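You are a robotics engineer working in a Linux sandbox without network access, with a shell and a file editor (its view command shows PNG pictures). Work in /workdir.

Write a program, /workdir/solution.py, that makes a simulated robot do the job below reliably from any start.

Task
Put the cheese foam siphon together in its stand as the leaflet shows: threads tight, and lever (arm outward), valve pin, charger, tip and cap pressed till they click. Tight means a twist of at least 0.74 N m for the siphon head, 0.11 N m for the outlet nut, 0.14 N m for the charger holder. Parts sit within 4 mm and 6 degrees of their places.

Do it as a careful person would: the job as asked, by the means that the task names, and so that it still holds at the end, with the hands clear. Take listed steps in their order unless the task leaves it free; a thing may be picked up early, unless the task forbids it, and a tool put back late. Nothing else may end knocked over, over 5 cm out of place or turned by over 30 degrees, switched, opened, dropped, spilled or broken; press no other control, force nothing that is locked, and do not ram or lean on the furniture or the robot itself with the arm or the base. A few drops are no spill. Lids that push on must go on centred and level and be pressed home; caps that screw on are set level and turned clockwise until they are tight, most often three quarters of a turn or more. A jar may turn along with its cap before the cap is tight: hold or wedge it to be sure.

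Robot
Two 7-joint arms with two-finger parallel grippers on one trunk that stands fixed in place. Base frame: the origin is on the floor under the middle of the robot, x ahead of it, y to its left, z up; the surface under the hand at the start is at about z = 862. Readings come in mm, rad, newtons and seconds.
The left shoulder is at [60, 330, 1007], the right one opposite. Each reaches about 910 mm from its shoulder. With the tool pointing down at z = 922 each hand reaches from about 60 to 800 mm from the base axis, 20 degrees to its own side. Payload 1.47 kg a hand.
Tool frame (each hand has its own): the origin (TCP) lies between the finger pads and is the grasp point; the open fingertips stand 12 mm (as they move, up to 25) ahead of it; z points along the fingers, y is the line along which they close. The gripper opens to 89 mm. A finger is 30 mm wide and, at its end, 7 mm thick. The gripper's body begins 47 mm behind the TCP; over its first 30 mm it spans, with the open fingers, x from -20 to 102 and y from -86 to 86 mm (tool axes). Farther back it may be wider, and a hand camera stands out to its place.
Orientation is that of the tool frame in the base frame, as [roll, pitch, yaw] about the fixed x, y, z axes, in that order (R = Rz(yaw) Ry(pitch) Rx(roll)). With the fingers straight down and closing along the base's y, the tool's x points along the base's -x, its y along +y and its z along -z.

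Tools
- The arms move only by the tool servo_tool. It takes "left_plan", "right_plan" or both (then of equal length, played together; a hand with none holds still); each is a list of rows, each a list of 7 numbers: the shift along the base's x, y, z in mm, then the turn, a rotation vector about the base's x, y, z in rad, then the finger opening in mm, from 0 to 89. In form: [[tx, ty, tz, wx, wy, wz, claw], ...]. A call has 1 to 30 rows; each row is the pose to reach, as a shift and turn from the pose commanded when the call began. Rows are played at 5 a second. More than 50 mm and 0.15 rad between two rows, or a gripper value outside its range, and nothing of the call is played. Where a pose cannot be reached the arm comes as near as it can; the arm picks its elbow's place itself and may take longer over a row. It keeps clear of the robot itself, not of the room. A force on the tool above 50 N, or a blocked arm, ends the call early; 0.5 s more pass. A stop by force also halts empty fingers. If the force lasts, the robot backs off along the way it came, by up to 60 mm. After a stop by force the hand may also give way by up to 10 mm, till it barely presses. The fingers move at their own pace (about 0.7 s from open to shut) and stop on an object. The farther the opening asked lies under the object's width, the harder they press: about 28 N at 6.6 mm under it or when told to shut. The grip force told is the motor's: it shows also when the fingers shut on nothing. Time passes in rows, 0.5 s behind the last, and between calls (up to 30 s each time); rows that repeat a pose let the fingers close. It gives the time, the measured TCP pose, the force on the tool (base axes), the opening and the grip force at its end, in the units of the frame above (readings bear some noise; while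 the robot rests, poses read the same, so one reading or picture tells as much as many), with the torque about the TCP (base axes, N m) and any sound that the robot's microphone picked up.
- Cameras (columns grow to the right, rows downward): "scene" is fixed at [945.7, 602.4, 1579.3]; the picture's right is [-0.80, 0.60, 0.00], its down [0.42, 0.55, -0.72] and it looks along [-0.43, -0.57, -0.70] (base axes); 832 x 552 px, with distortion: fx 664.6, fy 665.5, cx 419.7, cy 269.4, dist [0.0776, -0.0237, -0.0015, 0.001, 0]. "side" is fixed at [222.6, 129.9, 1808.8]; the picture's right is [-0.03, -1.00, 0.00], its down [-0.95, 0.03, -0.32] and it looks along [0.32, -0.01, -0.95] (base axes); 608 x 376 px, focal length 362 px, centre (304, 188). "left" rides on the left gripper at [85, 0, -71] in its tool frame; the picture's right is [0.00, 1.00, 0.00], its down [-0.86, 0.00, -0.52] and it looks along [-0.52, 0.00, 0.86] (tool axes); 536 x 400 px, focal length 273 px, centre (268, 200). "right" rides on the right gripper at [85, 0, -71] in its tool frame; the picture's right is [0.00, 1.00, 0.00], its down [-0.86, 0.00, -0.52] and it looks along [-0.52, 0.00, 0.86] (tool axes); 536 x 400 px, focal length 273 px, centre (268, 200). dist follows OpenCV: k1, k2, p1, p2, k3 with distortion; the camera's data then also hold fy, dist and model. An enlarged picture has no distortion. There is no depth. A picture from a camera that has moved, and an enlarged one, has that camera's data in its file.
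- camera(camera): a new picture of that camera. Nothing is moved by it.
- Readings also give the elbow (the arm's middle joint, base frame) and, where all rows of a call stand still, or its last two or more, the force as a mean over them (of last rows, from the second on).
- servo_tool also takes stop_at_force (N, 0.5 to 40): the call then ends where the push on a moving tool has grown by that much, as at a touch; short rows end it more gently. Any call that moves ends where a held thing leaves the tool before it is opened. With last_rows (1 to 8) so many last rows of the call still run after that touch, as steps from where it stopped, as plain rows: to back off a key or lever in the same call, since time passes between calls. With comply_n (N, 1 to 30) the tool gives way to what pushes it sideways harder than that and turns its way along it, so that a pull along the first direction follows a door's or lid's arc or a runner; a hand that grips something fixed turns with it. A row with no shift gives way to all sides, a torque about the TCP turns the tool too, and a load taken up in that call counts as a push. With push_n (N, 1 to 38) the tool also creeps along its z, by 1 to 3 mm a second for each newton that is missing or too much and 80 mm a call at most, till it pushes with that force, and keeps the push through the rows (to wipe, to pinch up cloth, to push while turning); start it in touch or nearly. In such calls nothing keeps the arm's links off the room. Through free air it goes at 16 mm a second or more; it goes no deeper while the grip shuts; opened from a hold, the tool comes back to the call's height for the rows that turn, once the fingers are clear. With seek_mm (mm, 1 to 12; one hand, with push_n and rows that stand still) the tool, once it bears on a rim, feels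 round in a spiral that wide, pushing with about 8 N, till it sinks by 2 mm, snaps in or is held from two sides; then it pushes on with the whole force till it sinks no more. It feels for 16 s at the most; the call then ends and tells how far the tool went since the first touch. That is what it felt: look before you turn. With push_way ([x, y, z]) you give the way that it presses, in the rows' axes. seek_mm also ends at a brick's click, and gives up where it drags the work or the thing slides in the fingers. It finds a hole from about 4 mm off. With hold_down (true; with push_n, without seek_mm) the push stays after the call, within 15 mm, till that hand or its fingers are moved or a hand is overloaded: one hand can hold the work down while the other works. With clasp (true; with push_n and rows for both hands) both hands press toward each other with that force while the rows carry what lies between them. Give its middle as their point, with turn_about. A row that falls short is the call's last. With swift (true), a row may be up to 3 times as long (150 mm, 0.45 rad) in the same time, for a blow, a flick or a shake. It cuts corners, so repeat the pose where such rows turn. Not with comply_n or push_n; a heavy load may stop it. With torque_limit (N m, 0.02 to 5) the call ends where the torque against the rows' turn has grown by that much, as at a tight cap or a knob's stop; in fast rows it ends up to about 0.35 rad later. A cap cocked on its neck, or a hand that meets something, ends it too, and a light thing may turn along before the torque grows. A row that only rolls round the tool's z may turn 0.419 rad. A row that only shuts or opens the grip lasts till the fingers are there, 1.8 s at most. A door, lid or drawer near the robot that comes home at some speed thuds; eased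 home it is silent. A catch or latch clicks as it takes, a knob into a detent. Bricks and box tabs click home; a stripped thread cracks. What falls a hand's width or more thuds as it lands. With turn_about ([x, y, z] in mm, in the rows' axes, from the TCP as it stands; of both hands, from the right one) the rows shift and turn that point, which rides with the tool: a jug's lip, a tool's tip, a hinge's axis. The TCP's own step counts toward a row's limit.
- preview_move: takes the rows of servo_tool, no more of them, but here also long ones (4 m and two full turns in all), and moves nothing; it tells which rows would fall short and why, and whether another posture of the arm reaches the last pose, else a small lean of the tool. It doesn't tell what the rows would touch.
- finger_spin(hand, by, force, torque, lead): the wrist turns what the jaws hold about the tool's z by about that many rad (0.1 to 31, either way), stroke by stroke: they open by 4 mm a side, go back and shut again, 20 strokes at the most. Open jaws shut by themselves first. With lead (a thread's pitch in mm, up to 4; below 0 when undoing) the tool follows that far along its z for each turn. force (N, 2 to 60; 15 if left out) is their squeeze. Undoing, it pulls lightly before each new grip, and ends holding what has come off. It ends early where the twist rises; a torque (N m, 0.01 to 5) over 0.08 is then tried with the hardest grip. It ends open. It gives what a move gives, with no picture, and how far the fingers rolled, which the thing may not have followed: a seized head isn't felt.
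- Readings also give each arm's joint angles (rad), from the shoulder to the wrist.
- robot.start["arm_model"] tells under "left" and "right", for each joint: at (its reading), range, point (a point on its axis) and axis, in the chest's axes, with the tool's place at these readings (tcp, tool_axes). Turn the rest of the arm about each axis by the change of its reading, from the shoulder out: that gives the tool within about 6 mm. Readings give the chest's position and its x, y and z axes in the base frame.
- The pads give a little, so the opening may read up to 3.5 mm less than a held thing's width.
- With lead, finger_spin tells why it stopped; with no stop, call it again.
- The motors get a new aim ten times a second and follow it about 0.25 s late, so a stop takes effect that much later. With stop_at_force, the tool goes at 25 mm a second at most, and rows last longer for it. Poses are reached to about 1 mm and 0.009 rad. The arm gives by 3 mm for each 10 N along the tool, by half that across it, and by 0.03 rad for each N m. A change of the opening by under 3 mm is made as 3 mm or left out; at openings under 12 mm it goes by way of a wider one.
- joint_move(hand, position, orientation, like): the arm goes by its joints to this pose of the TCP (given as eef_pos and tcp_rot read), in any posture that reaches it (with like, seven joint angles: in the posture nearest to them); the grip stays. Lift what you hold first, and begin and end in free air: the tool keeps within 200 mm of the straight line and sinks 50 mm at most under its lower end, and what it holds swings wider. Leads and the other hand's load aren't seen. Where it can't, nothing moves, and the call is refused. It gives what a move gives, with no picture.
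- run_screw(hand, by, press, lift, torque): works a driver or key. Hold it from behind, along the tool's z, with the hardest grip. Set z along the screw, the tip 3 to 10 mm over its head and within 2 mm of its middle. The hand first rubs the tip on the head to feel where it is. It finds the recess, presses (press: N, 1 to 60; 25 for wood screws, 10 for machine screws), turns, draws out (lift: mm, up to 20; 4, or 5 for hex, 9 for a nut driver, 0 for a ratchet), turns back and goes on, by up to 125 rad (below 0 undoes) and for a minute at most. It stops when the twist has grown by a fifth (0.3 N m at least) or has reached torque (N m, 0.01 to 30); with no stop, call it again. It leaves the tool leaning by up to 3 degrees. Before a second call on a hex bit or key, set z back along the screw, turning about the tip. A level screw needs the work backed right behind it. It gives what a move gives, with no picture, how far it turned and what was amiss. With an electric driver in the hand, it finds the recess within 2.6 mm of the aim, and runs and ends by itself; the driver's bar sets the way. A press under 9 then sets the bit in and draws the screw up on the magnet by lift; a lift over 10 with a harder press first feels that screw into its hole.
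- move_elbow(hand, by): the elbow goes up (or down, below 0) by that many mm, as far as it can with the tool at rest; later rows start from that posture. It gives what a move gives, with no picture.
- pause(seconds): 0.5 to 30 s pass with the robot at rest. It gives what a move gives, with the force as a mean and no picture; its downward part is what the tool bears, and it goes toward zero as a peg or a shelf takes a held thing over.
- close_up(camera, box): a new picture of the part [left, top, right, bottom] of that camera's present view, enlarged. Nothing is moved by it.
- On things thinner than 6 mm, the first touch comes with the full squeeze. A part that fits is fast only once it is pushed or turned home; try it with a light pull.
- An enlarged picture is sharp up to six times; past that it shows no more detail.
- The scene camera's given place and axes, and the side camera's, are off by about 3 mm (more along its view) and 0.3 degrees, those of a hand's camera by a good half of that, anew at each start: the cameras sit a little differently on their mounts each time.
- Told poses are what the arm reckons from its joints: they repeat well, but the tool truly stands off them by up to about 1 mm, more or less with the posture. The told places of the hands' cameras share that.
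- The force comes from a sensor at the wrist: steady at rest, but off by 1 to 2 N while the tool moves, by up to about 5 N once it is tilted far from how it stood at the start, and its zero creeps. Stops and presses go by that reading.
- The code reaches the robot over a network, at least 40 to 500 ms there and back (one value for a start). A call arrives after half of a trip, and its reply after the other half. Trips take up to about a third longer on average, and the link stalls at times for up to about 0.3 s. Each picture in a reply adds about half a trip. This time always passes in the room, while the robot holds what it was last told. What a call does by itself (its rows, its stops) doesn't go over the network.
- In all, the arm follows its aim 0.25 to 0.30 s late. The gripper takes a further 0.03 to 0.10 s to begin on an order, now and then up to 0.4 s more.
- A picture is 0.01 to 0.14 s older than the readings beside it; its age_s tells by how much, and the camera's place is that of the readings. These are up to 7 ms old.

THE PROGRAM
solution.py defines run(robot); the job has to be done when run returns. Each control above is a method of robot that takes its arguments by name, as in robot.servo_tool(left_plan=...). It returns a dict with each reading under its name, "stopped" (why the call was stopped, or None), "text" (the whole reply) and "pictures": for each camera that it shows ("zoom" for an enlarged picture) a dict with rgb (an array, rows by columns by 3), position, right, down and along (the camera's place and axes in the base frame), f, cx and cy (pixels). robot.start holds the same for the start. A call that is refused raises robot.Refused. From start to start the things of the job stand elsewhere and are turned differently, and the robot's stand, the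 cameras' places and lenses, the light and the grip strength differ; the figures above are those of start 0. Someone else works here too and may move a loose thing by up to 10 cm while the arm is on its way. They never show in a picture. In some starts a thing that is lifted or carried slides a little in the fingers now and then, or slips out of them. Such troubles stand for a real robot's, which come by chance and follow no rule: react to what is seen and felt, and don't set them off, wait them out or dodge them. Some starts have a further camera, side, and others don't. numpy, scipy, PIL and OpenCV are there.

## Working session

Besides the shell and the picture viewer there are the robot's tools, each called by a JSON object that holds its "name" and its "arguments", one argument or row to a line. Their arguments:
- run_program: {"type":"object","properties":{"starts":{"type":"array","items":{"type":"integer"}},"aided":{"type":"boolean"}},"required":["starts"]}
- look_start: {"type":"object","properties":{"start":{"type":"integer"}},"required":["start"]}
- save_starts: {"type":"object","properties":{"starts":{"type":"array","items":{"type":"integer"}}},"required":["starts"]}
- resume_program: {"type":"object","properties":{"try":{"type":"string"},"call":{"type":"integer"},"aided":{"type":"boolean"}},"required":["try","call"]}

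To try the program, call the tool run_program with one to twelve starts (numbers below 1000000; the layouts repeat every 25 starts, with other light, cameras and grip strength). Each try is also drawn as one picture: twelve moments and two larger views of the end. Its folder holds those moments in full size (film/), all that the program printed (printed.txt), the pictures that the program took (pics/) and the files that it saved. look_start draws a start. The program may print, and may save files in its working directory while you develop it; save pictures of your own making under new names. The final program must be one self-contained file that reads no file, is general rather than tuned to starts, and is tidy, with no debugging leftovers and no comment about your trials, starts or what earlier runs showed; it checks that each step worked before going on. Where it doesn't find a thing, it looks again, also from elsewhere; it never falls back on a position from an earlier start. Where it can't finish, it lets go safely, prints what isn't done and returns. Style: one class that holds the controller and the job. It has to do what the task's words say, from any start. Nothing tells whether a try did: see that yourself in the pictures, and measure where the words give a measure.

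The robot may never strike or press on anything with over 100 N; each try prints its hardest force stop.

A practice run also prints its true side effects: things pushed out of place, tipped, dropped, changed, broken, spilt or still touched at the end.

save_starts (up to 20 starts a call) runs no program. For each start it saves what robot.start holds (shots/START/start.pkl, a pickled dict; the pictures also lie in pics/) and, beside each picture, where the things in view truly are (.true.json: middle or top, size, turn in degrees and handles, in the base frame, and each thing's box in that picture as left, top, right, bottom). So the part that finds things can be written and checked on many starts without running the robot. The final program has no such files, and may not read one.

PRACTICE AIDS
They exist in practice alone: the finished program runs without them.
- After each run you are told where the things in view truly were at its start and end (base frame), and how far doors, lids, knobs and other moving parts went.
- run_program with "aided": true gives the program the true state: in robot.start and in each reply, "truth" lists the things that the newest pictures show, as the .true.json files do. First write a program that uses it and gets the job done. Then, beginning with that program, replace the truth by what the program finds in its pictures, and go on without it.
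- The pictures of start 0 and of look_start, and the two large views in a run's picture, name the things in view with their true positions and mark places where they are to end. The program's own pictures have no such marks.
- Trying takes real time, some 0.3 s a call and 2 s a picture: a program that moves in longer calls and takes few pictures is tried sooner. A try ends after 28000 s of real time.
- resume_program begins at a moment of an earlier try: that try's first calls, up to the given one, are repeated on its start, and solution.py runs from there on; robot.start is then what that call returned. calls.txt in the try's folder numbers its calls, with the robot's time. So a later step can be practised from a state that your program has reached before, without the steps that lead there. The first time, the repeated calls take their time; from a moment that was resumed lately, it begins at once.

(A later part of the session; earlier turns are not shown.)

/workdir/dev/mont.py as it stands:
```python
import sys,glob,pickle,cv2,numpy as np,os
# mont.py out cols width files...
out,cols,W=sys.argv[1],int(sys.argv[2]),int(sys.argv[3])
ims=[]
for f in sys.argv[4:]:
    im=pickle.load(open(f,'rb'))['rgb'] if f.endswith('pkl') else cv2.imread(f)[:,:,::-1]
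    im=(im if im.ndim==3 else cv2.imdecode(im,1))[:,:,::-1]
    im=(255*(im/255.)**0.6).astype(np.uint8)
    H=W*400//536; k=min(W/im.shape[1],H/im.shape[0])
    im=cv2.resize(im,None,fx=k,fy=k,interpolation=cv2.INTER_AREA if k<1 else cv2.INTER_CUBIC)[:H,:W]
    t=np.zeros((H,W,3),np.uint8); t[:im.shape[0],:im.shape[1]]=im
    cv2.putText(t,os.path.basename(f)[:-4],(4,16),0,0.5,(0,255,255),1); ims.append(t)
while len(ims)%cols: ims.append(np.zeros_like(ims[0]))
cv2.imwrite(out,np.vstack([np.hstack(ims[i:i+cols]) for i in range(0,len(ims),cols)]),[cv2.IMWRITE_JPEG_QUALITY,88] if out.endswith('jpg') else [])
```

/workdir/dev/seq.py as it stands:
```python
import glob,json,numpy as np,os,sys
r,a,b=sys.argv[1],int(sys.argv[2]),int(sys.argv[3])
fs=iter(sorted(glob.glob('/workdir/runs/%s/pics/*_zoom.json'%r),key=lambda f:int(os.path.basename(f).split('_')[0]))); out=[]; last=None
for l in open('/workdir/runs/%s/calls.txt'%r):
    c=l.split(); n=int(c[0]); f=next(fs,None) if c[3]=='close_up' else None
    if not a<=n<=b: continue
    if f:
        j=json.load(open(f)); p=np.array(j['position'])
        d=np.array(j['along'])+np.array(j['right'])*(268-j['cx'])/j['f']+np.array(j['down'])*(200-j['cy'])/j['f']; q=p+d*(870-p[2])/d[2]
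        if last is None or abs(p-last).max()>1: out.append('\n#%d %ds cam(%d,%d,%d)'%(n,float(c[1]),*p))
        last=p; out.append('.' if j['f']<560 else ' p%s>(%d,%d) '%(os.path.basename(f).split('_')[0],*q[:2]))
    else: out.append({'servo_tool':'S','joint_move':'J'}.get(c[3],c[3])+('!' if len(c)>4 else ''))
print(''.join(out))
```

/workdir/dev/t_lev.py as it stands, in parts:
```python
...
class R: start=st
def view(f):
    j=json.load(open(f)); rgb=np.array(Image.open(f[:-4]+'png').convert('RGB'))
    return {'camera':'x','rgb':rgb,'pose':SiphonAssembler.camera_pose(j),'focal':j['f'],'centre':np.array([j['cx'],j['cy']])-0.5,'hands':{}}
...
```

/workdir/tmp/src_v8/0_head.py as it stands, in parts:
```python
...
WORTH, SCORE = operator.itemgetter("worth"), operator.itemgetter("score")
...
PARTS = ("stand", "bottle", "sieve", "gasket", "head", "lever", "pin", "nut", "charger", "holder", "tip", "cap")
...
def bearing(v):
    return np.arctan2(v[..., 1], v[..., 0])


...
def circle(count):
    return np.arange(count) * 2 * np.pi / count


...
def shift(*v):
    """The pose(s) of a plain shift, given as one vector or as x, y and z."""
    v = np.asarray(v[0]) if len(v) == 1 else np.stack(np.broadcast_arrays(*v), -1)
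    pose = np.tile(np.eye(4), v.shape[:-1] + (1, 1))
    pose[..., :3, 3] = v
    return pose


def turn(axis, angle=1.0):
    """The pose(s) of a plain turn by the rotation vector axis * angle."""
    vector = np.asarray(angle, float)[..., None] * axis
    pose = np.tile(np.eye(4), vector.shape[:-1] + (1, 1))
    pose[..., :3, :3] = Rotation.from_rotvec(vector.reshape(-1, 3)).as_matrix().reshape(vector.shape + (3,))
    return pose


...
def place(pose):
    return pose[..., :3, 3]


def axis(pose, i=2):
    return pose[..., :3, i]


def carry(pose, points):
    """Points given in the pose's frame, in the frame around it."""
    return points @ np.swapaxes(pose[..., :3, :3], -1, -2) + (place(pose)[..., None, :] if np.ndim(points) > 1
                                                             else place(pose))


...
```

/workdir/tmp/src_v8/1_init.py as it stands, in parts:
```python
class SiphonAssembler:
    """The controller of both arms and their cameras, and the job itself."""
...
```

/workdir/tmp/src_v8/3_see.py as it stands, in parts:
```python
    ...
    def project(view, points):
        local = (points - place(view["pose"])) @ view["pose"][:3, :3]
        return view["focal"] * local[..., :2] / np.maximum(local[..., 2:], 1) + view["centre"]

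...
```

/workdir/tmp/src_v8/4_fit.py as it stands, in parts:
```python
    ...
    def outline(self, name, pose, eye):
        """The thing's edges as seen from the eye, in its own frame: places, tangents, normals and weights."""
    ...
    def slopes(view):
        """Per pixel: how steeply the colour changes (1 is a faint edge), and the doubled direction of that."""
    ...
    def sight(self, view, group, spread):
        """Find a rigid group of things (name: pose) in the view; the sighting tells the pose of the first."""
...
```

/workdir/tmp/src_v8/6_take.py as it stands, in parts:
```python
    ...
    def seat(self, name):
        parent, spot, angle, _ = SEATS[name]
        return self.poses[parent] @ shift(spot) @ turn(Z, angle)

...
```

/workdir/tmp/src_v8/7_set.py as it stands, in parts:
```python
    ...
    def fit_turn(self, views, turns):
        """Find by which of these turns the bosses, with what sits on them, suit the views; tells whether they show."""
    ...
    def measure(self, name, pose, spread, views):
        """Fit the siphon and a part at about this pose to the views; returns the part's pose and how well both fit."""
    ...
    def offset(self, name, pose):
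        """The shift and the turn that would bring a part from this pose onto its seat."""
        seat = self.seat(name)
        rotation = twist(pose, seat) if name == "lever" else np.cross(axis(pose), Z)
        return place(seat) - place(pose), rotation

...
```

```bash
cd /workdir; cmp solution.py tmp/final_v8.py && echo same; cat src/7_set.py | sed -n 1,251p; sed -n 1,175p src/8_fasten.py
```

```text
same
    # ------------------------------------------------------------------ setting parts in

    def adjust(self, sightings, priors):
        """The poses that suit all sightings at once, from priors (name: pose, spread); each view may be a bit off."""
        views = list({id(sighting["view"]) for sighting in sightings})
        count = 6 * len(priors) + 3 * len(views)
        normal, pull = np.eye(count), np.zeros(count)
        for sighting in sightings:
            name, view, seen = sighting["name"], sighting["view"], sighting["pose"]
            pose, spread = priors[name]
            points, pivot = carry(seen, sighting["points"]), self.middle(name, seen)
            levers = self.levers(view, points, sighting["normals"], pivot)
            misses = (sighting["targets"] - dot(self.project(view, points), sighting["normals"])
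                      + levers @ np.r_[pivot - self.middle(name, pose), twist(pose, seen)])
            rows = np.zeros((len(points), count))
            rows[:, 6 * list(priors).index(name) + np.arange(6)] = levers @ spread
            rows[:, 6 * len(priors) + 3 * views.index(id(view)) + np.arange(3)] = 0.8 * levers[:, :3]
            normal += rows.T * sighting["weights"] @ rows
            pull += rows.T * sighting["weights"] @ misses
        moves = np.linalg.solve(normal, pull)
        return {name: displaced(pose, self.extent(name)[0], spread @ moves[6 * i:6 * i + 6])
                for i, (name, (pose, spread)) in enumerate(priors.items())}

    def move_built(self, name, pose):
        """Note that this built part has the pose, and that the others have gone along."""
        change = pose @ inverse(self.poses[name])
        for other in self.built:
            self.poses[other] = change @ self.poses[other]

    def fit_turn(self, views, turns):
        """Find by which of these turns the bosses, with what sits on them, suit the views; tells whether they show."""
        head = self.poses.pop("head")
        group = {"bosses": head, **{name: self.poses[name] for name in self.built[5:]}}
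        spread = np.diag([1.5, 1.5, 0.5, 0.002, 0.002, 0.1])
        fits = [[self.sight(view, {name: spin @ pose for name, pose in group.items()}, spread) for view in views]
                for spin in head @ turn(Z, turns) @ inverse(head)]
        best = max(max(fits, key=lambda fit: sum(map(SCORE, fit))), key=SCORE)
        self.poses["head"] = head
        if best["score"] > 0.3:
            self.move_built("head", head @ turn(twist(head, best["pose"]) * Z))
        return best["score"] > 0.3

    def measure(self, name, pose, spread, views):
        """Fit the siphon and a part at about this pose to the views; returns the part's pose and how well both fit."""
        parent = SEATS[name][0]
        priors = {parent: (self.poses[parent], np.diag([2, 2, 1, 0.004, 0.004, 0.06 * (parent == "head")])),
                  name: (pose, spread)}
        scores = []
        for share in (1.0, 0.35, 0.0):
            built = {other: self.poses[other] for other in (parent, *self.built[-5:]) if other != name}
            self.shown_at(name, pose)
            pairs = [[self.sight(view, group, np.diag([0.6] * 3 + [0] * 3) + share * priors[first][1])
                      for first, group in ((parent, built), (name, {name: pose}))] for view in views]
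            scores = [[sighting["score"] for sighting in pair] for pair in pairs]
            poses = self.adjust([sighting for pair in pairs for sighting in pair if sighting["score"] > SHOWN], priors)
            self.move_built(parent, poses[parent])
            pose = poses[name]
        self.shown_at(name, pose)
        return pose, np.sort(scores, 0)[-2:].mean(0)

    def shown_at(self, name, pose):
        """Note the pose of a part, in a hand or not."""
        for hand, load in self.held.items():
            if load and load[0] == name:
                self.held[hand] = name, inverse(self.tool(hand)) @ pose
                return
        self.poses[name] = pose

    def observe(self, hand, name, point, radius, earlier):
        """A view of a part and its seat by this hand's camera, from another side than the earlier views; or None."""
        scene = self.scene()
        azimuth, elevation = grid(circle(18), (0.3, 0.55, 0.8))
        sides = 2.5 * sum(np.cos(azimuth - bearing(place(view["pose"]) - point)) ** 4 for view in earlier) + 0 * azimuth
        for i, eye in enumerate(point + 190 * heading(azimuth, elevation)):
            for thing in (name, SEATS[name][0]):
                points = carry(scene[thing], self.sketch(thing, scene[thing], eye)[0])
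                points = points[np.argsort(size(points - point))[:30]]
                others = {other: scene[other] for other in (name, *self.built) if other != thing}
                sides[i] += 3 * np.mean(self.hand_cut(points, eye, self.stance(OTHER[hand]))
                                        | self.hidden(points, eye, others))
            sides[i] += 0.7 * (self.mat_margin(point + (point - eye) * (point[2] - MAT_Z) / (eye[2] - point[2])) < 20)
        side, distance, roll, rise = grid(np.arange(len(sides)), (175, 235), circle(8), (0.05, 0.3))
        tools = self.aim(hand, point, azimuth[side], elevation[side], distance, roll, rise)
        self.set_jaws(hand, 89)
        if self.reach(hand, tools, sides[side] + distance / 100, room=14) is None:
            return None
        return self.shoot(hand, point, radius)

    def gather(self, hand, name, point, radius, views, count):
        """Add so many views by this hand's camera to the views."""
        for _ in range(count):
            view = self.observe(hand, name, point, radius, views)
            views = views + [view] * (view is not None)
        return views

    def offset(self, name, pose):
        """The shift and the turn that would bring a part from this pose onto its seat."""
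        seat = self.seat(name)
        rotation = twist(pose, seat) if name == "lever" else np.cross(axis(pose), Z)
        return place(seat) - place(pose), rotation

    def seated(self, name, pose):
        """A part's pose on its seat, turned about the upright as in this pose."""
        return shift(place(self.seat(name))) @ turn(Z, bearing(axis(pose, 0)))

    def steer(self, hand, off, **options):
        """Bring the held part in line with its seat, but for this shift."""
        name, within = self.held[hand]
        pose = self.tool(hand) @ within
        by, rotation = self.offset(name, pose)
        goal = displaced(pose, np.zeros(3), np.r_[by + off, rotation]) @ inverse(within)
        return self.slide(hand, goal, **options)

    def height(self, hand):
        """How far the held part is above its seat."""
        name, within = self.held[hand]
        return -self.offset(name, self.tool(hand) @ within)[0][2]

    def slips(self, hand):
        """Poses that the held part may have: as it was taken, slid down, or (the lever) rolled about its arm."""
        name, within = self.held[hand]
        pose = self.tool(hand) @ within
        sinks = np.arange(0, np.clip(self.height(hand) - SEATS[name][3], 1, 0.6 * self.extent(name)[1]), 5)
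        if name != "lever":
            return shift(0, 0, -sinks) @ pose
        sink, roll = grid(sinks[:2], sorted(0.12 * np.arange(-4, 5), key=abs))
        arm = shift(ARM_END) @ turn(Y, ARM_SLANT)
        return pose @ arm @ shift(0, 0, -sink) @ turn(Z, roll) @ inverse(arm)

    def measure_held(self, hand, views):
        """See how the held part sits in the fingers and over its seat; tells whether the siphon and the part show."""
        name, within = self.held[hand]
        narrowing = self.opening(hand) / WIDTHS[name] if name in SQUASHED else 1
        squash = inverse(within) @ np.diag([1, narrowing, 1, 1]) @ within
        axes = np.kron(np.eye(2), self.tool(hand)[:3, :3])
        spreads = [axes @ np.diag([2.5 * play, 1, 2.5 * play, 0.03, 0.1 * play, 0.03]) @ axes.T for play in (1, 3)]
        if SEATS[name][0] == "head" and views[1:]:
            self.fit_turn(views[1:], 0.22 * np.arange(-2, 3))
        starts = self.slips(hand) @ squash
        doubts = 0.05 * (np.arange(len(starts)) > 0)
        scores = [np.mean([self.sight(view, {name: start}, spreads[0])["score"] for view in views]) for start in starts]
        before, fits = self.poses, []
        for spread, i in itertools.product(spreads, np.argsort(doubts - scores)[:3]):
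            self.poses = dict(before)
            pose, fit = self.measure(name, starts[i], spread, views)
            fits.append({"worth": fit[1] - doubts[i] - 0.01 * len(fits), "fit": fit, "pose": pose, "poses": self.poses})
            if fit[1] > 0.45:
                break
        best = max(fits, key=WORTH)
        self.poses, shown = best["poses"], best["fit"] > (SHOWN, SHOWN + 0.1 * (name == "lever"))
        self.held[hand] = name, inverse(self.tool(hand)) @ best["pose"] @ inverse(squash) if shown[1] else within
        return shown

    def line_up(self, hand):
        """Bring the held part just over its seat, and see to it that it is in line; tells whether it is."""
        name, within = self.held[hand]
        depth = SEATS[name][3]
        by, rotation = self.offset(name, self.scene()[name])
        if size(by[:2]) > 12 or size(rotation) > 0.15:
            routes, options = self.ways_in(name, within)
            self.park(OTHER[hand])
            if name == "lever":
                routes, options["room"] = routes[:1], -2
            if self.reach(hand, routes, **options) is None:
                return False
        hover = 40 if name == "bottle" else 12
        if self.steer(hand, (depth + hover) * Z, pace=6, stop_at_force=5)["stopped"]:
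            self.nudge(hand, 8 * Z)
        if not self.holds(hand):
            return False
        point, radius = place(self.seat(name)) + (depth + hover - 2) * Z, max(WIDTHS[name] / 2 + hover + 6, 34)
        views = self.gather(OTHER[hand], name, point, radius, [self.shoot(hand, point, radius)], 2)
        siphon_shows, part_shows = self.measure_held(hand, views)
        if not siphon_shows:
            self.nudge(hand, 30 * Z)
            self.park(hand)
            self.find_siphon()
        elif part_shows and size(self.offset(name, self.scene()[name])[1]) < 0.15:
            return not self.steer(hand, (depth + 3) * Z, pace=4, stop_at_force=5)["stopped"] and self.holds(hand)
        return False

    def lower(self, hand):
        """Ease the held part into its seat, trying to each side if it meets the rim; tells whether it is in."""
        name = self.held[hand][0]
        end, inside = LEFT_AT.get(name, (0, min(SEATS[name][3] - 2.5, 10)))
        way = shift(0, 0, np.linspace(0, -self.height(hand), 3))[:, None] @ self.tool(hand) @ shift(0, 0, (0, -45))
        if self.hand_clearance(np.concatenate(way), WIDTHS[name] + 11, self.obstacles(hand, self.poses)).min() < 8:
            self.park(OTHER[hand])
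        for aside in 1.3 * np.r_[[0 * Z], heading(2 * circle(5))]:
            self.steer(hand, aside + self.height(hand) * Z, pace=1, stop_at_force=5)
            self.nudge(hand, (end - self.height(hand)) * Z, pace=1.3, stop_at_force=7 if name in CLICKING[1:] else 4)
            if not self.holds(hand):
                break
            if self.height(hand) < inside:
                return True
            self.nudge(hand, 4 * Z)
        return False

    def find_siphon(self):
        """Look for the stand anew; what is built has gone along with it."""
        name = "tower" if "bottle" in self.built else "stand"
        built = {part: self.poses.pop(part) for part in self.built}
        moved = shift(place(self.poses.pop(name) - built["stand"]) * (X + Y)) if self.hunt([name]) else np.eye(4)
        self.poses.update({part: moved @ pose for part, pose in built.items()})
        self.site = place(self.poses["stand"])

    def set_in(self, hand):
        """Set the held part into its seat and let it go; tells whether it is there, having fallen in or not."""
        name = self.held[hand][0]
        self.clicks = 0
        for _ in range(3):
            if self.line_up(hand) and self.lower(hand):
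                if name in CLICKING[1:]:
                    self.nudge(hand, -(self.height(hand) + 4) * Z, pace=1, stop_at_force=25)
                self.let_go(hand, slip=self.seat(name)[:3, :3] @ OFF_THE_ARM * (name == "lever"))
                self.poses[name] = self.seated(name, self.poses[name])
                self.built.append(name)
                return True
            self.nudge(hand, 10 * Z)
            if not self.holds(hand):
                self.nudge(hand, 30 * Z)
                return self.fell_in(name)
        self.nudge(hand, SEATS[name][3] * Z)
        self.put_down(hand)
        return False

    def sits(self, name):
        """See from two sides whether a built part is in its place; one that is gone gives None and is forgotten."""
        pose, (middle, reach) = self.poses[name], self.extent(name)
        hand = max(HANDS, key=lambda hand: size(place(self.tool(hand) - pose)))
        self.park(OTHER[hand])
        views = self.gather(hand, name, carry(pose, middle), max(reach + 12, 34), [], 2)
        spread = np.diag([1, 1, 3, 0.05, 0.05, 0.08])
        if name == "lever":
            pose = max(pose @ turn(Z, np.arange(-9, 10) * 0.14),
                       key=lambda guess: sum(self.sight(view, {name: guess}, spread)["score"] for view in views))
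        seen, fit = self.measure(name, pose, spread, views)
        by, rotation = self.offset(name, seen)
        if fit[1] < SHOWN or by[2] > 2.6:
            self.built.remove(name)
            del self.poses[name]
            return None
        self.poses[name] = self.seated(name, seen)
        return bool(size(by) < 3.5 and size(rotation) < 0.1)

    def fell_in(self, name):
        """See whether a part that is missing has fallen into its seat."""
        self.poses[name] = self.seat(name)
        self.built.append(name)
        return self.sits(name) is not None

    # ------------------------------------------------------------------ screwing and pressing

    def holds_on_bottle(self, name):
        """Routes to hold the bottle from the side, and the options to rate them with."""
        height, lean, depth, spin = grid((58, 70, 82, 94), (1.25, 1.42, 1.57), (7, 12), circle(36))
        grips = (shift(place(self.poses["bottle"])) @ shift(0, 0, height) @ turn(Z, spin) @ turn(Y, -lean)
                 @ turn(X, np.pi) @ shift(0, 0, depth - tip_ahead(WIDTHS["bottle"])))
        camera = carry(grips, box_corners(hand_boxes(0)[8:9])) - place(self.crowns(name)[0])
        swept = np.stack([0 * camera[..., 0], size(camera[..., :2]), -camera[..., 2]], -1).reshape(-1, 3)
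        gaps = box_distance(swept, hand_boxes(WIDTHS[name] + 10)).reshape(len(grips), -1).min(1)
        return grips[:, None] @ shift(0, 0, (-70, -35, 0)), {
            "costs": np.clip(6 - gaps, 0, 15) / 3 + 2 / depth, "opening": 89, "room": 4, "ignore": ("bottle",)}

    def steady(self, hand, name):
        """Hold the bottle while a part is screwed on; tells whether the hand has it."""
        routes, options = self.holds_on_bottle(name)
        self.set_jaws(hand, 89)
        index = self.reach(hand, routes, **options)
        if index is None:
            return False
        self.slide(hand, routes[index, -1], pace=5, stop_at_force=6)
        self.nudge(hand, claw=0)
        return abs(self.opening(hand) - WIDTHS["bottle"]) < 4

    def crowns(self, name):
        """Tool poses to turn a built part from above."""
        level = CROWN[name] + tip_ahead(WIDTHS[name])
        return shift(place(self.poses[name]) + level * Z) @ turn(Z, circle(24)) @ turn(X, np.pi)

    def crown(self, hand, name, stroke):
        """Put the open fingers round a built part from above; returns how much of the stroke there is room for."""
        if not self.set_jaws(hand, WIDTHS[name] + 10):
            return 0
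        for angle in (stroke, stroke / 2, stroke / 4):
            steps = np.r_[shift(0, 0, [-45]), turn(Z, np.linspace(0, -1.05 * angle, 9))]
            index = self.reach(hand, self.crowns(name)[:, None] @ steps, ignore=(name, *PARTS[1:5]), room=-4)
            if index is not None:
                goal = self.crowns(name)[index]
                self.slide(hand, goal @ shift(0, 0, -30))
                self.centre(hand, name)
                goal[:2, 3] = self.poses[name][:2, 3]
                return 0 if self.slide(hand, goal, pace=5, stop_at_force=6)["stopped"] else angle
        return 0

    def centre(self, hand, name):
        """See from this hand just where a built part stands; tells whether it is seen."""
        group = {other: self.poses[other] for other in (name, *self.built[3:])}
        view = self.close_look(hand, name, group[name])
        sighting = self.sight(view, group, np.diag([2, 2, 0.1, 0.002, 0.002, 0.06]))
        if sighting["score"] > 0.3:
            self.move_built(name, sighting["pose"])
        return sighting["score"] > 0.3

    def torque(self, hand):
        return self.state[hand + "_ft_torque"][2]

    def roll(self, hand, angle, **options):
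        """Roll the downward tool round its own z; the angle counts as seen from above."""
        return self.nudge(hand, rotation=angle * Z, **{"swing": 0.4, **options})

    def wind(self, hand, name, stroke):
        """Turn the part between the fingers clockwise, stroke by stroke, till it is tight; tells whether it is."""
        start, gap = self.joints(hand)[6], self.opening(hand)
        for count in range(1, int(36 / -stroke)):
            idle = self.torque(hand)
            self.nudge(hand, claw=0)
            reply = self.roll(hand, stroke, by=0.35 * stroke * Z, swing=0.4 if count * stroke > -12 else 0.2,
                              torque_limit=max(0.3 * TIGHT[name], 0.1))
            twists = [self.torque(hand)]
            if reply["stopped"] or twists[0] - idle > 0.08:
                while len(twists) < 16 and twists[-1] - idle < 1.2 * TIGHT[name] + 0.05:
                    self.roll(hand, -0.03)
                    twists.append(self.torque(hand))
            self.nudge(hand, claw=gap)
            reached = max(twists) - (idle + self.torque(hand)) / 2
            if reached > 1.05 * TIGHT[name] + 0.03:
                print(f"The {name} is tight at {reached:.2f} N m.")
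                return True
            self.roll(hand, (self.joints(hand)[6] - start) * JOINT_SIGNS[hand][6])
        return False

    def screw(self, name):
        """Screw a part tight with one hand while the other holds the bottle; tells whether it is tight."""
        routes, options = self.holds_on_bottle(name)
        hand = min(HANDS, key=lambda hand: self.effort(OTHER[hand], routes, **options)
                   + self.effort(hand, shift(45 * Z) @ self.crowns(name), ignore=self.built))
        self.park(hand)
        stroke = self.steady(OTHER[hand], name) and self.crown(hand, name, STROKE)
        tight = stroke and self.wind(hand, name, stroke)
        self.nudge(hand, 45 * Z, pace=15)
        self.let_go(OTHER[hand], 70)
        return tight and (name != "head" or self.read_turn(hand))

    def read_turn(self, hand):
        """See from this hand how the head's bosses stand; tells whether they are seen."""
        return self.fit_turn([self.close_look(hand, "head", self.poses["head"])], circle(24))

    def turn_siphon(self, hand, angle):
        """Turn head and bottle in the stand with this hand; tells whether they stand as wanted."""
        room = self.crown(hand, "head", angle / np.ceil(abs(angle) / 2))
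        if not room:
            return False
        count = round(angle / room)
        gap = self.opening(hand)
        for stroke in range(count):
            if stroke:
                self.nudge(hand, rotation=-angle / count * Z)
            self.nudge(hand, claw=0)
            self.nudge(hand, rotation=angle / count * Z)
            self.nudge(hand, claw=gap)
        self.poses["head"] = self.poses["head"] @ turn(Z, angle)
        self.nudge(hand, 55 * Z)
        return self.read_turn(hand)

    def face(self, hand, within):
        """Turn the siphon so that this hand can set the lever on, and the outlet is easy to get at."""
        routes, options = self.ways_in("lever", within)
        head = self.poses["head"]
        outlet_away = np.cos(bearing(-axis(head, 0)) + circle(24) - bearing(place(head)))
        index = self.foresee(hand, routes, costs=0.5 * outlet_away + 0.4 * (circle(24) > 0), **options)[0][1]
        if index:
            nearer = min(HANDS, key=lambda hand: size(self.shoulder[hand] - place(head)))
            self.park(OTHER[nearer])
            self.turn_siphon(nearer, wrap(circle(24)[index]))

    def lever_swings(self, beyond):
        """Routes that take the loose lever from above and swing its arm outward, and by this angle beyond."""
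        grips = shift(28.5, 0, tip_ahead(8) - 5) @ turn(Z, circle(2)) @ turn(X, np.pi)
        start, goal = self.poses["lever"] @ grips, self.seat("lever") @ turn(Z, beyond) @ grips
        return np.stack([shift(45 * Z) @ start, start, goal], 1)

    def point_lever(self):
        """See whether the loose lever's arm points outward, and swing it there if not; tells whether it does."""
        beyond, swung = 0.0, False
        for allowed in (0.03, 0.04, 0.05, 0.06, 0.07):
            if self.sits("lever") is None:
                break
            short = self.offset("lever", self.poses["lever"])[1][2]
            if abs(short) < allowed:
                return True
            beyond = np.clip(beyond + 0.7 * short * swung, -0.15, 0.15)
            hand, index = self.bring(self.lever_swings(beyond), 26, ignore=("lever",), room=0)
            if index is None:
                break
            self.centre(hand, "head")
            _, start, goal = self.lever_swings(beyond)[index]
            swung = not self.slide(hand, start, pace=5, stop_at_force=5)["stopped"]
            if swung:
                self.nudge(hand, claw=0)
                self.slide(hand, goal, pace=2, swing=0.07, torque_limit=0.5)
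            self.let_go(hand)
        return False

    def press(self, name):
        """Press a part home from above with shut fingers; tells whether it bears a hard push down on its seat."""
        top = place(self.seat(name)) + (PROFILES[name][-1][1] + tip_ahead(0)) * Z
        spin, aside = grid(circle(24), (0, -8, 8))
        tools = shift(top) @ turn(Z, spin) @ turn(X, np.pi) @ shift(aside, 0, 0)
        routes = shift(0, 0, (45, 0)) @ tools[:, None]
        hand, index = self.bring(routes, 0, costs=abs(aside) / 30, ignore=(name,), room=1)
        if index is None:
            return False
        before = place(self.seat(name))
        self.centre(hand, "head")
        goal = shift(place(self.seat(name)) - before) @ tools[index]
        self.slide(hand, shift((SEATS[name][3] + 2) * Z) @ goal, pace=5, stop_at_force=5)
        self.nudge(hand, (goal[2, 3] - 2 - self.tool(hand)[2, 3]) * Z, pace=1.5, stop_at_force=4)
        for push in (14, 26, 38):
            self.nudge(hand, rest=5, push_n=push)
        home = self.force(hand)[2] > 33 and self.tool(hand)[2, 3] < goal[2, 3] + (4 if self.clicks else 1.5)
        if home:
            print(f"The {name} is pressed home, {'with' if self.clicks else 'without'} a click.")
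        self.nudge(hand, (SEATS[name][3] + 35 + 0.7 * self.force(hand)[2]) * Z, pace=15)
        return home
```

```bash
cd /workdir; python dev/seq.py 058_start287 250 520 | cut -c1-200
```

```text
SSSSSSSSSSSSSSSSSSSSSSSSSSSSSSSSS
#283 496s cam(545,8,1148) p320>(362,-56) JJSJ
#288 505s cam(442,102,1150) p325>(492,-166) JJ
#291 508s cam(349,-59,1150) p328>(605,33) JJJJSSJJS
#301 528s cam(423,54,1139) p339>(525,-119) SSSSSSSSSSSSSSSSSSSSSS
#324 551s cam(460,67,1153) p363>(474,-123) JJSJ
#329 559s cam(442,102,1149) p368>(491,-167) J
#331 561s cam(557,59,1151) p370>(347,-113) JSSSJJS
#339 577s cam(422,56,1140) p378>(525,-118) SSSSSSSSSSSSSSSSSSSSSS
#362 600s cam(459,66,1155) p402>(473,-121) JJSJ
#367 608s cam(556,61,1151) p407>(348,-115) J
#369 610s cam(402,88,1149) p410>(541,-150) JJSJJS
#376 623s cam(536,25,1139) p417>(364,-81) SSSSSSSSS
#386 640s cam(514,-86,1164) p427>(403,55) SJJ
#390 647s cam(735,-230,1029) p432>(672,-200) SSSSSSJ
#398 661s cam(672,-197,1102) p440>(669,-200) SJ
#401 667s cam(742,-173,1034) p443>(669,-200) JJJJ
#406 678s cam(573,-192,986) p449>(669,-198) SSSSSSJ
#414 691s cam(666,-199,1101) p457>(671,-199) SJ
#417 695s cam(573,-192,987) p460>(671,-197) SSSSSSJ
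#425 708s cam(667,-199,1101) p468>(672,-199) SJJS
#430 716s cam(404,41,1139) p474>(544,-101) SSSSS
#436 725s cam(381,3,1164) p480>(559,-42) SJJ
#440 731s cam(617,-153,1013) p484>(670,-197) SSSSSJJJS
#450 746s cam(532,-94,1111) p494>(345,238) JJ
#453 750s cam(369,-52,1176) p497>(651,48) JJ
#456 755s cam(509,134,1144) p501>(431,-306) SSSSSSSJJJ
#467 775s cam(400,72,1156) p512>(612,-105) JJ
#470 779s cam(353,-56,1122) p515>(738,85) JJSJJ
#476 790s cam(564,9,1184) p521>(363,-48) SSSSSSJJJJ
#487 811s cam(377,-46,1155) p533>(641,47) JJ
#490 816s cam(470,113,1155) p536>(520,-162) JJSJJ
#496 826s cam(677,-85,1012) p542>(627,-134) SSSSSJJS
#505 840s cam(467,-127,1003) p552>(465,-359) JJ
#508 845s cam(321,-31,1148) p555>(773,-34) JJ
#511 850s cam(561,44,1182) p558>(329,-153) SSSSSSSJJ
```

View /workdir/runs/058_start287/film.png

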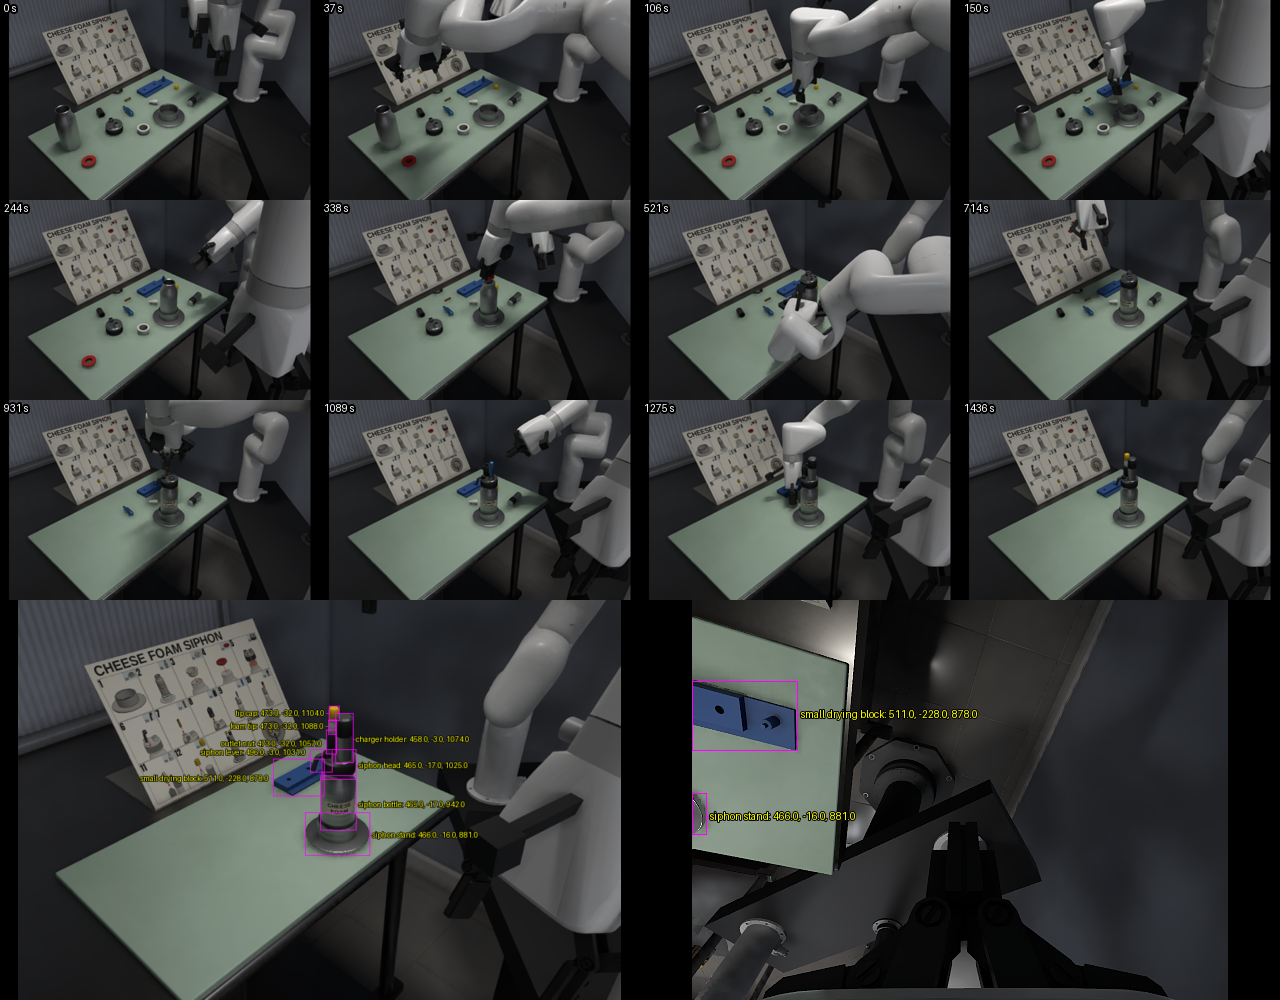

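```bash
cd /workdir; P=runs/058_start287/pics; python dev/mont.py tmp/m287.jpg 3 460 $P/320_zoom.png $P/325_zoom.png $P/328_zoom.png $P/363_zoom.png $P/368_zoom.png $P/370_zoom.png $P/402_zoom.png $P/407_zoom.png $P/410_zoom.png
cat > dev/t_287.py <<'E'
import sys,glob,json,os,pickle; sys.path.insert(0,'/workdir/dev')
from t_lev import *
P='/workdir/runs/058_start287/pics/%d_zoom.json'
s=SiphonAssembler(R())
for a,b,c in ((320,325,328),(363,368,370),(402,407,410)):
    s.built=list(PARTS[:5]); s.poses={'stand':shift(465,-17,862)}
    for n in PARTS[1:5]: s.poses[n]=s.seat(n)
    head=s.poses.pop('head'); v=view(P%a); spread=np.diag([1.5, 1.5, 0.5, 0.002, 0.002, 0.1])
    fits=[s.sight(v,{'bosses':head@turn(Z,t)},spread) for t in circle(24)]; s.poses['head']=head
    print(a,[(round(f['score'],2),round(np.degrees(bearing(axis(f['pose'],0))))) for f in sorted(fits,key=SCORE)[::-1][:5]])
    s.fit_turn([v],circle(24))
    q,fit=s.measure('head',s.poses['head'],np.diag([1,1,3,.05,.05,.08]),[view(P%b),view(P%c)]); by,rot=s.offset('head',q)
    print('   sits',fit.round(2),by.round(1),rot.round(3))
E
python dev/t_287.py
```

```text
320 [(np.float64(0.15), -66), (np.float64(0.1), -94), (np.float64(0.08), 122), (np.float64(0.07), 78), (np.float64(0.07), 109)]
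   sits [0.41 0.26] [ 0.3  0.  -0.2] [ 0.  0. -0.]
363 [(np.float64(0.08), 147), (np.float64(0.07), -106), (np.float64(0.07), 83), (np.float64(0.06), -26), (np.float64(0.06), -41)]
   sits [0.42 0.16] [ 0.1 -0.2  2. ] [-0.    0.01  0.  ]
402 [(np.float64(0.17), -105), (np.float64(0.13), -112), (np.float64(0.08), 77), (np.float64(0.07), 164), (np.float64(0.07), 150)]
   sits [0.39 0.26] [0.  0.3 0.1] [-0.  0.  0.]
```

View /workdir/tmp/m287.jpg

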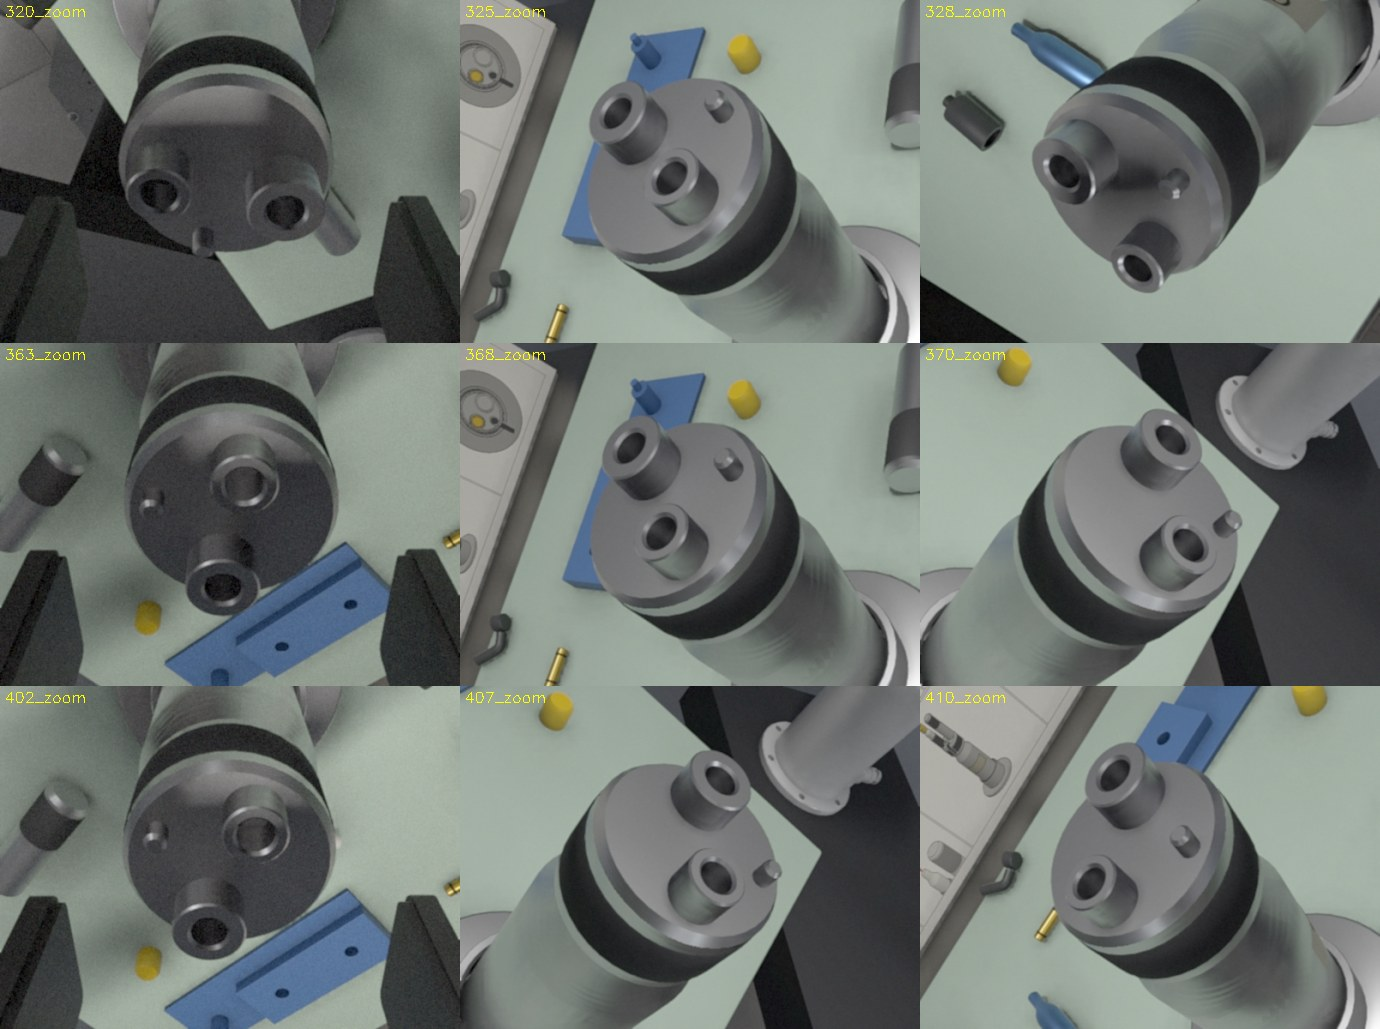

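```bash
cd /workdir; P=runs/058_start287/pics; python dev/mont.py tmp/m287b.jpg 4 380 $P/432_zoom.png $P/440_zoom.png $P/443_zoom.png $P/449_zoom.png $P/457_zoom.png $P/460_zoom.png $P/468_zoom.png $P/484_zoom.png; sed -n '389,399p;405,414p' runs/058_start287/calls.txt | cut -c1-200
cat >> dev/t_287.py <<'E'
for b,c in ((325,328),(368,370),(407,410)):
    s.built=list(PARTS[:5]); s.poses={'stand':shift(465,-17,862)}
    for n in PARTS[1:5]: s.poses[n]=s.seat(n)
    head=s.poses.pop('head'); vs=[view(P%b),view(P%c)]
    fits=[[s.sight(v,{'bosses':head@turn(Z,t)},spread) for v in vs] for t in circle(24)]; s.poses['head']=head
    print(b,[[(round(float(f['score']),2),round(np.degrees(bearing(axis(f['pose'],0))))) for f in ff] for ff in sorted(fits,key=lambda ff:-sum(map(SCORE,ff)))[:4]])
E
python dev/t_287.py | tail -3; python dev/seq.py 056_start262 270 330 | cut -c1-120
```

```text
389 647.4 s joint_move
390 647.6 s close_up
391 653.6 s servo_tool
392 655.3 s servo_tool
393 656.6 s servo_tool
394 657.5 s servo_tool
395 658.5 s servo_tool
396 659.8 s servo_tool
397 661.2 s joint_move
398 661.3 s close_up
399 666.4 s servo_tool
405 678.2 s joint_move
406 678.3 s close_up
407 682.7 s servo_tool
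408 684.3 s servo_tool
409 685.7 s servo_tool
410 686.6 s servo_tool
411 687.8 s servo_tool
412 689.3 s servo_tool
413 691.2 s joint_move
414 691.3 s close_up
325 [[(0.21, -90), (0.26, -89)], [(0.18, -100), (0.26, -103)], [(0.19, -76), (0.24, -74)], [(0.17, -64), (0.24, -64)]]
368 [[(0.21, -106), (0.19, -97)], [(0.2, -90), (0.12, -96)], [(0.18, -112), (0.04, -124)], [(0.17, -78), (0.05, -73)]]
407 [[(0.18, -102), (0.35, -108)], [(0.22, -109), (0.21, -115)], [(0.1, 75), (0.1, 73)], [(0.05, -87), (0.15, -92)]]

#270 500s cam(418,60,1163) p311>(511,-102) SJJ
#274 507s cam(733,-227,1029) p315>(669,-195) SJJS
#279 519s cam(544,7,1138) p320>(345,-44) SSSSS
#285 527s cam(506,60,1163) p327>(412,-97) SJJ
#289 536s cam(611,-173,1013) p331>(669,-195) SSSSSJJJS
#299 554s cam(533,-78,1106) p342>(311,243) JJ
#302 560s cam(367,-42,1178) p345>(647,59) JJ
#305 564s cam(502,118,1176) p348>(449,-172) SSSSSSSJJJJ
#317 588s cam(376,-36,1157) p361>(638,59) J
#319 591s cam(430,110,1156) p363>(568,-128) JJSJJ
#325 604s cam(563,20,1184) p369>(363,-47) SSSSS
```

View /workdir/tmp/m287b.jpg

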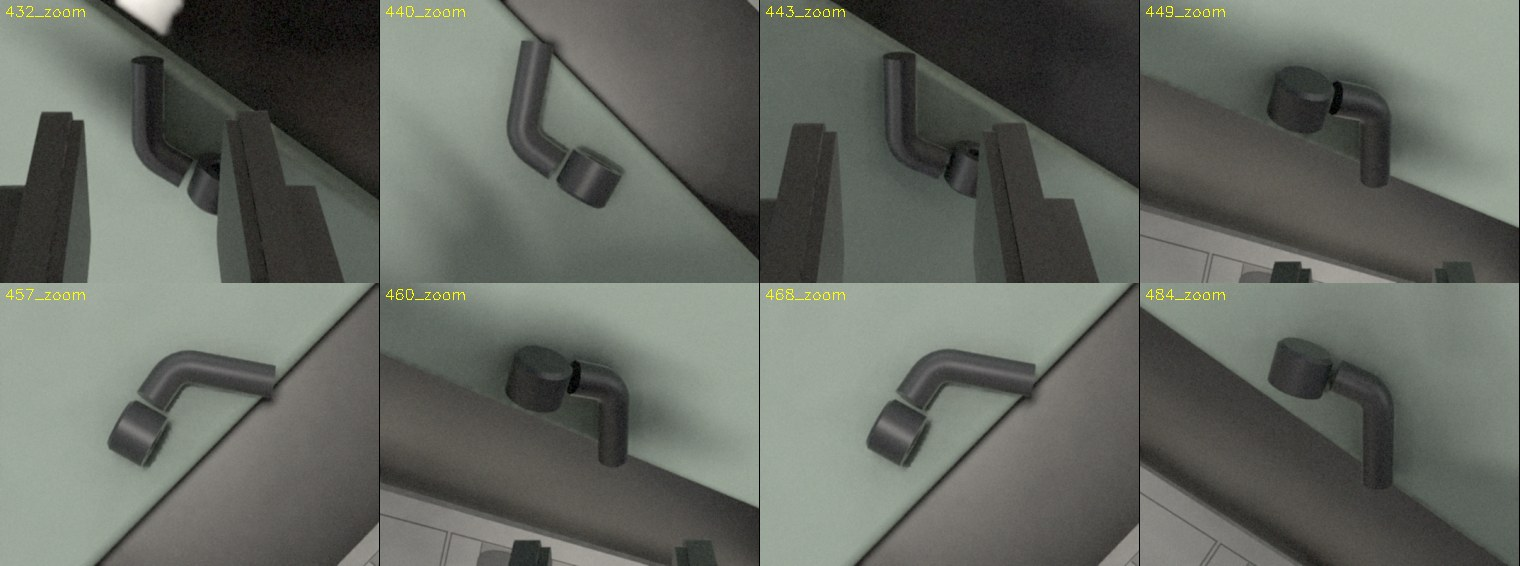

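```bash
cd /workdir; cat > dev/t_287.py <<'E'
import sys,glob,json,os,pickle; sys.path.insert(0,'/workdir/dev')
from t_lev import *
P='/workdir/runs/058_start287/pics/%d_zoom.json'
s=SiphonAssembler(R()); ims=[]
for a in (320,363,402,325,328,370):
    s.built=list(PARTS[:5]); s.poses={'stand':shift(465,-17,862)}
    for n in PARTS[1:5]: s.poses[n]=s.seat(n)
    head=s.poses.pop('head'); v=view(P%a); spread=np.diag([3, 3, 2, 0.002, 0.002, 0.1])
    fits=sorted([s.sight(v,{'bosses':head@turn(Z,t)},spread) for t in circle(24)],key=SCORE)[::-1]
    print(a,[(round(float(f['score']),2),round(np.degrees(bearing(axis(f['pose'],0))))) for f in fits[:5]],(place(fits[0]['pose'])-place(head)).round(1),np.median(s.slopes(v)[...,0]).round(2))
    im=(255*(v['rgb']/255.)**0.6).astype(np.uint8)[:,:,::-1].copy()
    for pose,col in ((fits[0]['pose'],(0,0,255)),):
        for p in s.project(v,carry(pose,s.outline('head',pose,place(v['pose']))[0])): cv2.circle(im,tuple(int(x) for x in p),1,col,-1)
    ims.append(im)
cv2.imwrite('/workdir/tmp/o287.jpg',np.vstack([np.hstack(ims[:3]),np.hstack(ims[3:])]))
E
python dev/t_287.py; cat runs/058_start287/pics/325_zoom.json
```

```text
320 [(0.15, -64), (0.15, -73), (0.12, -90), (0.12, -48), (0.11, -102)] [ 0.5 -1.1  0.3] 0.43
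363 [(0.18, -104), (0.17, -90), (0.14, -73), (0.09, 89), (0.07, -134)] [-0.8  2.6 -1.1] 0.42
402 [(0.3, -107), (0.16, -85), (0.16, -114), (0.13, 78), (0.09, 61)] [ 0.6  0.6 -3. ] 0.41
325 [(0.22, -119), (0.22, -76), (0.22, -91), (0.21, -59), (0.2, -104)] [-6.7  0.3 -1.4] 0.32
328 [(0.51, -82), (0.29, -117), (0.29, -59), (0.29, -106), (0.28, -78)] [ 4.3  0.4 -0.2] 0.28
370 [(0.46, -97), (0.45, -97), (0.15, -74), (0.15, 92), (0.13, -59)] [-0.   0.1 -3.8] 0.34
{"position": [442.8, 102.1, 1150.8], "right": [-0.7843, 0.3768, -0.493], "down": [0.5447, 0.7984, -0.2563], "along": [0.2971, -0.4695, -0.8314], "f": 673.1, "cx": 271.7, "cy": 407.4, "age_s": 0.029}
```

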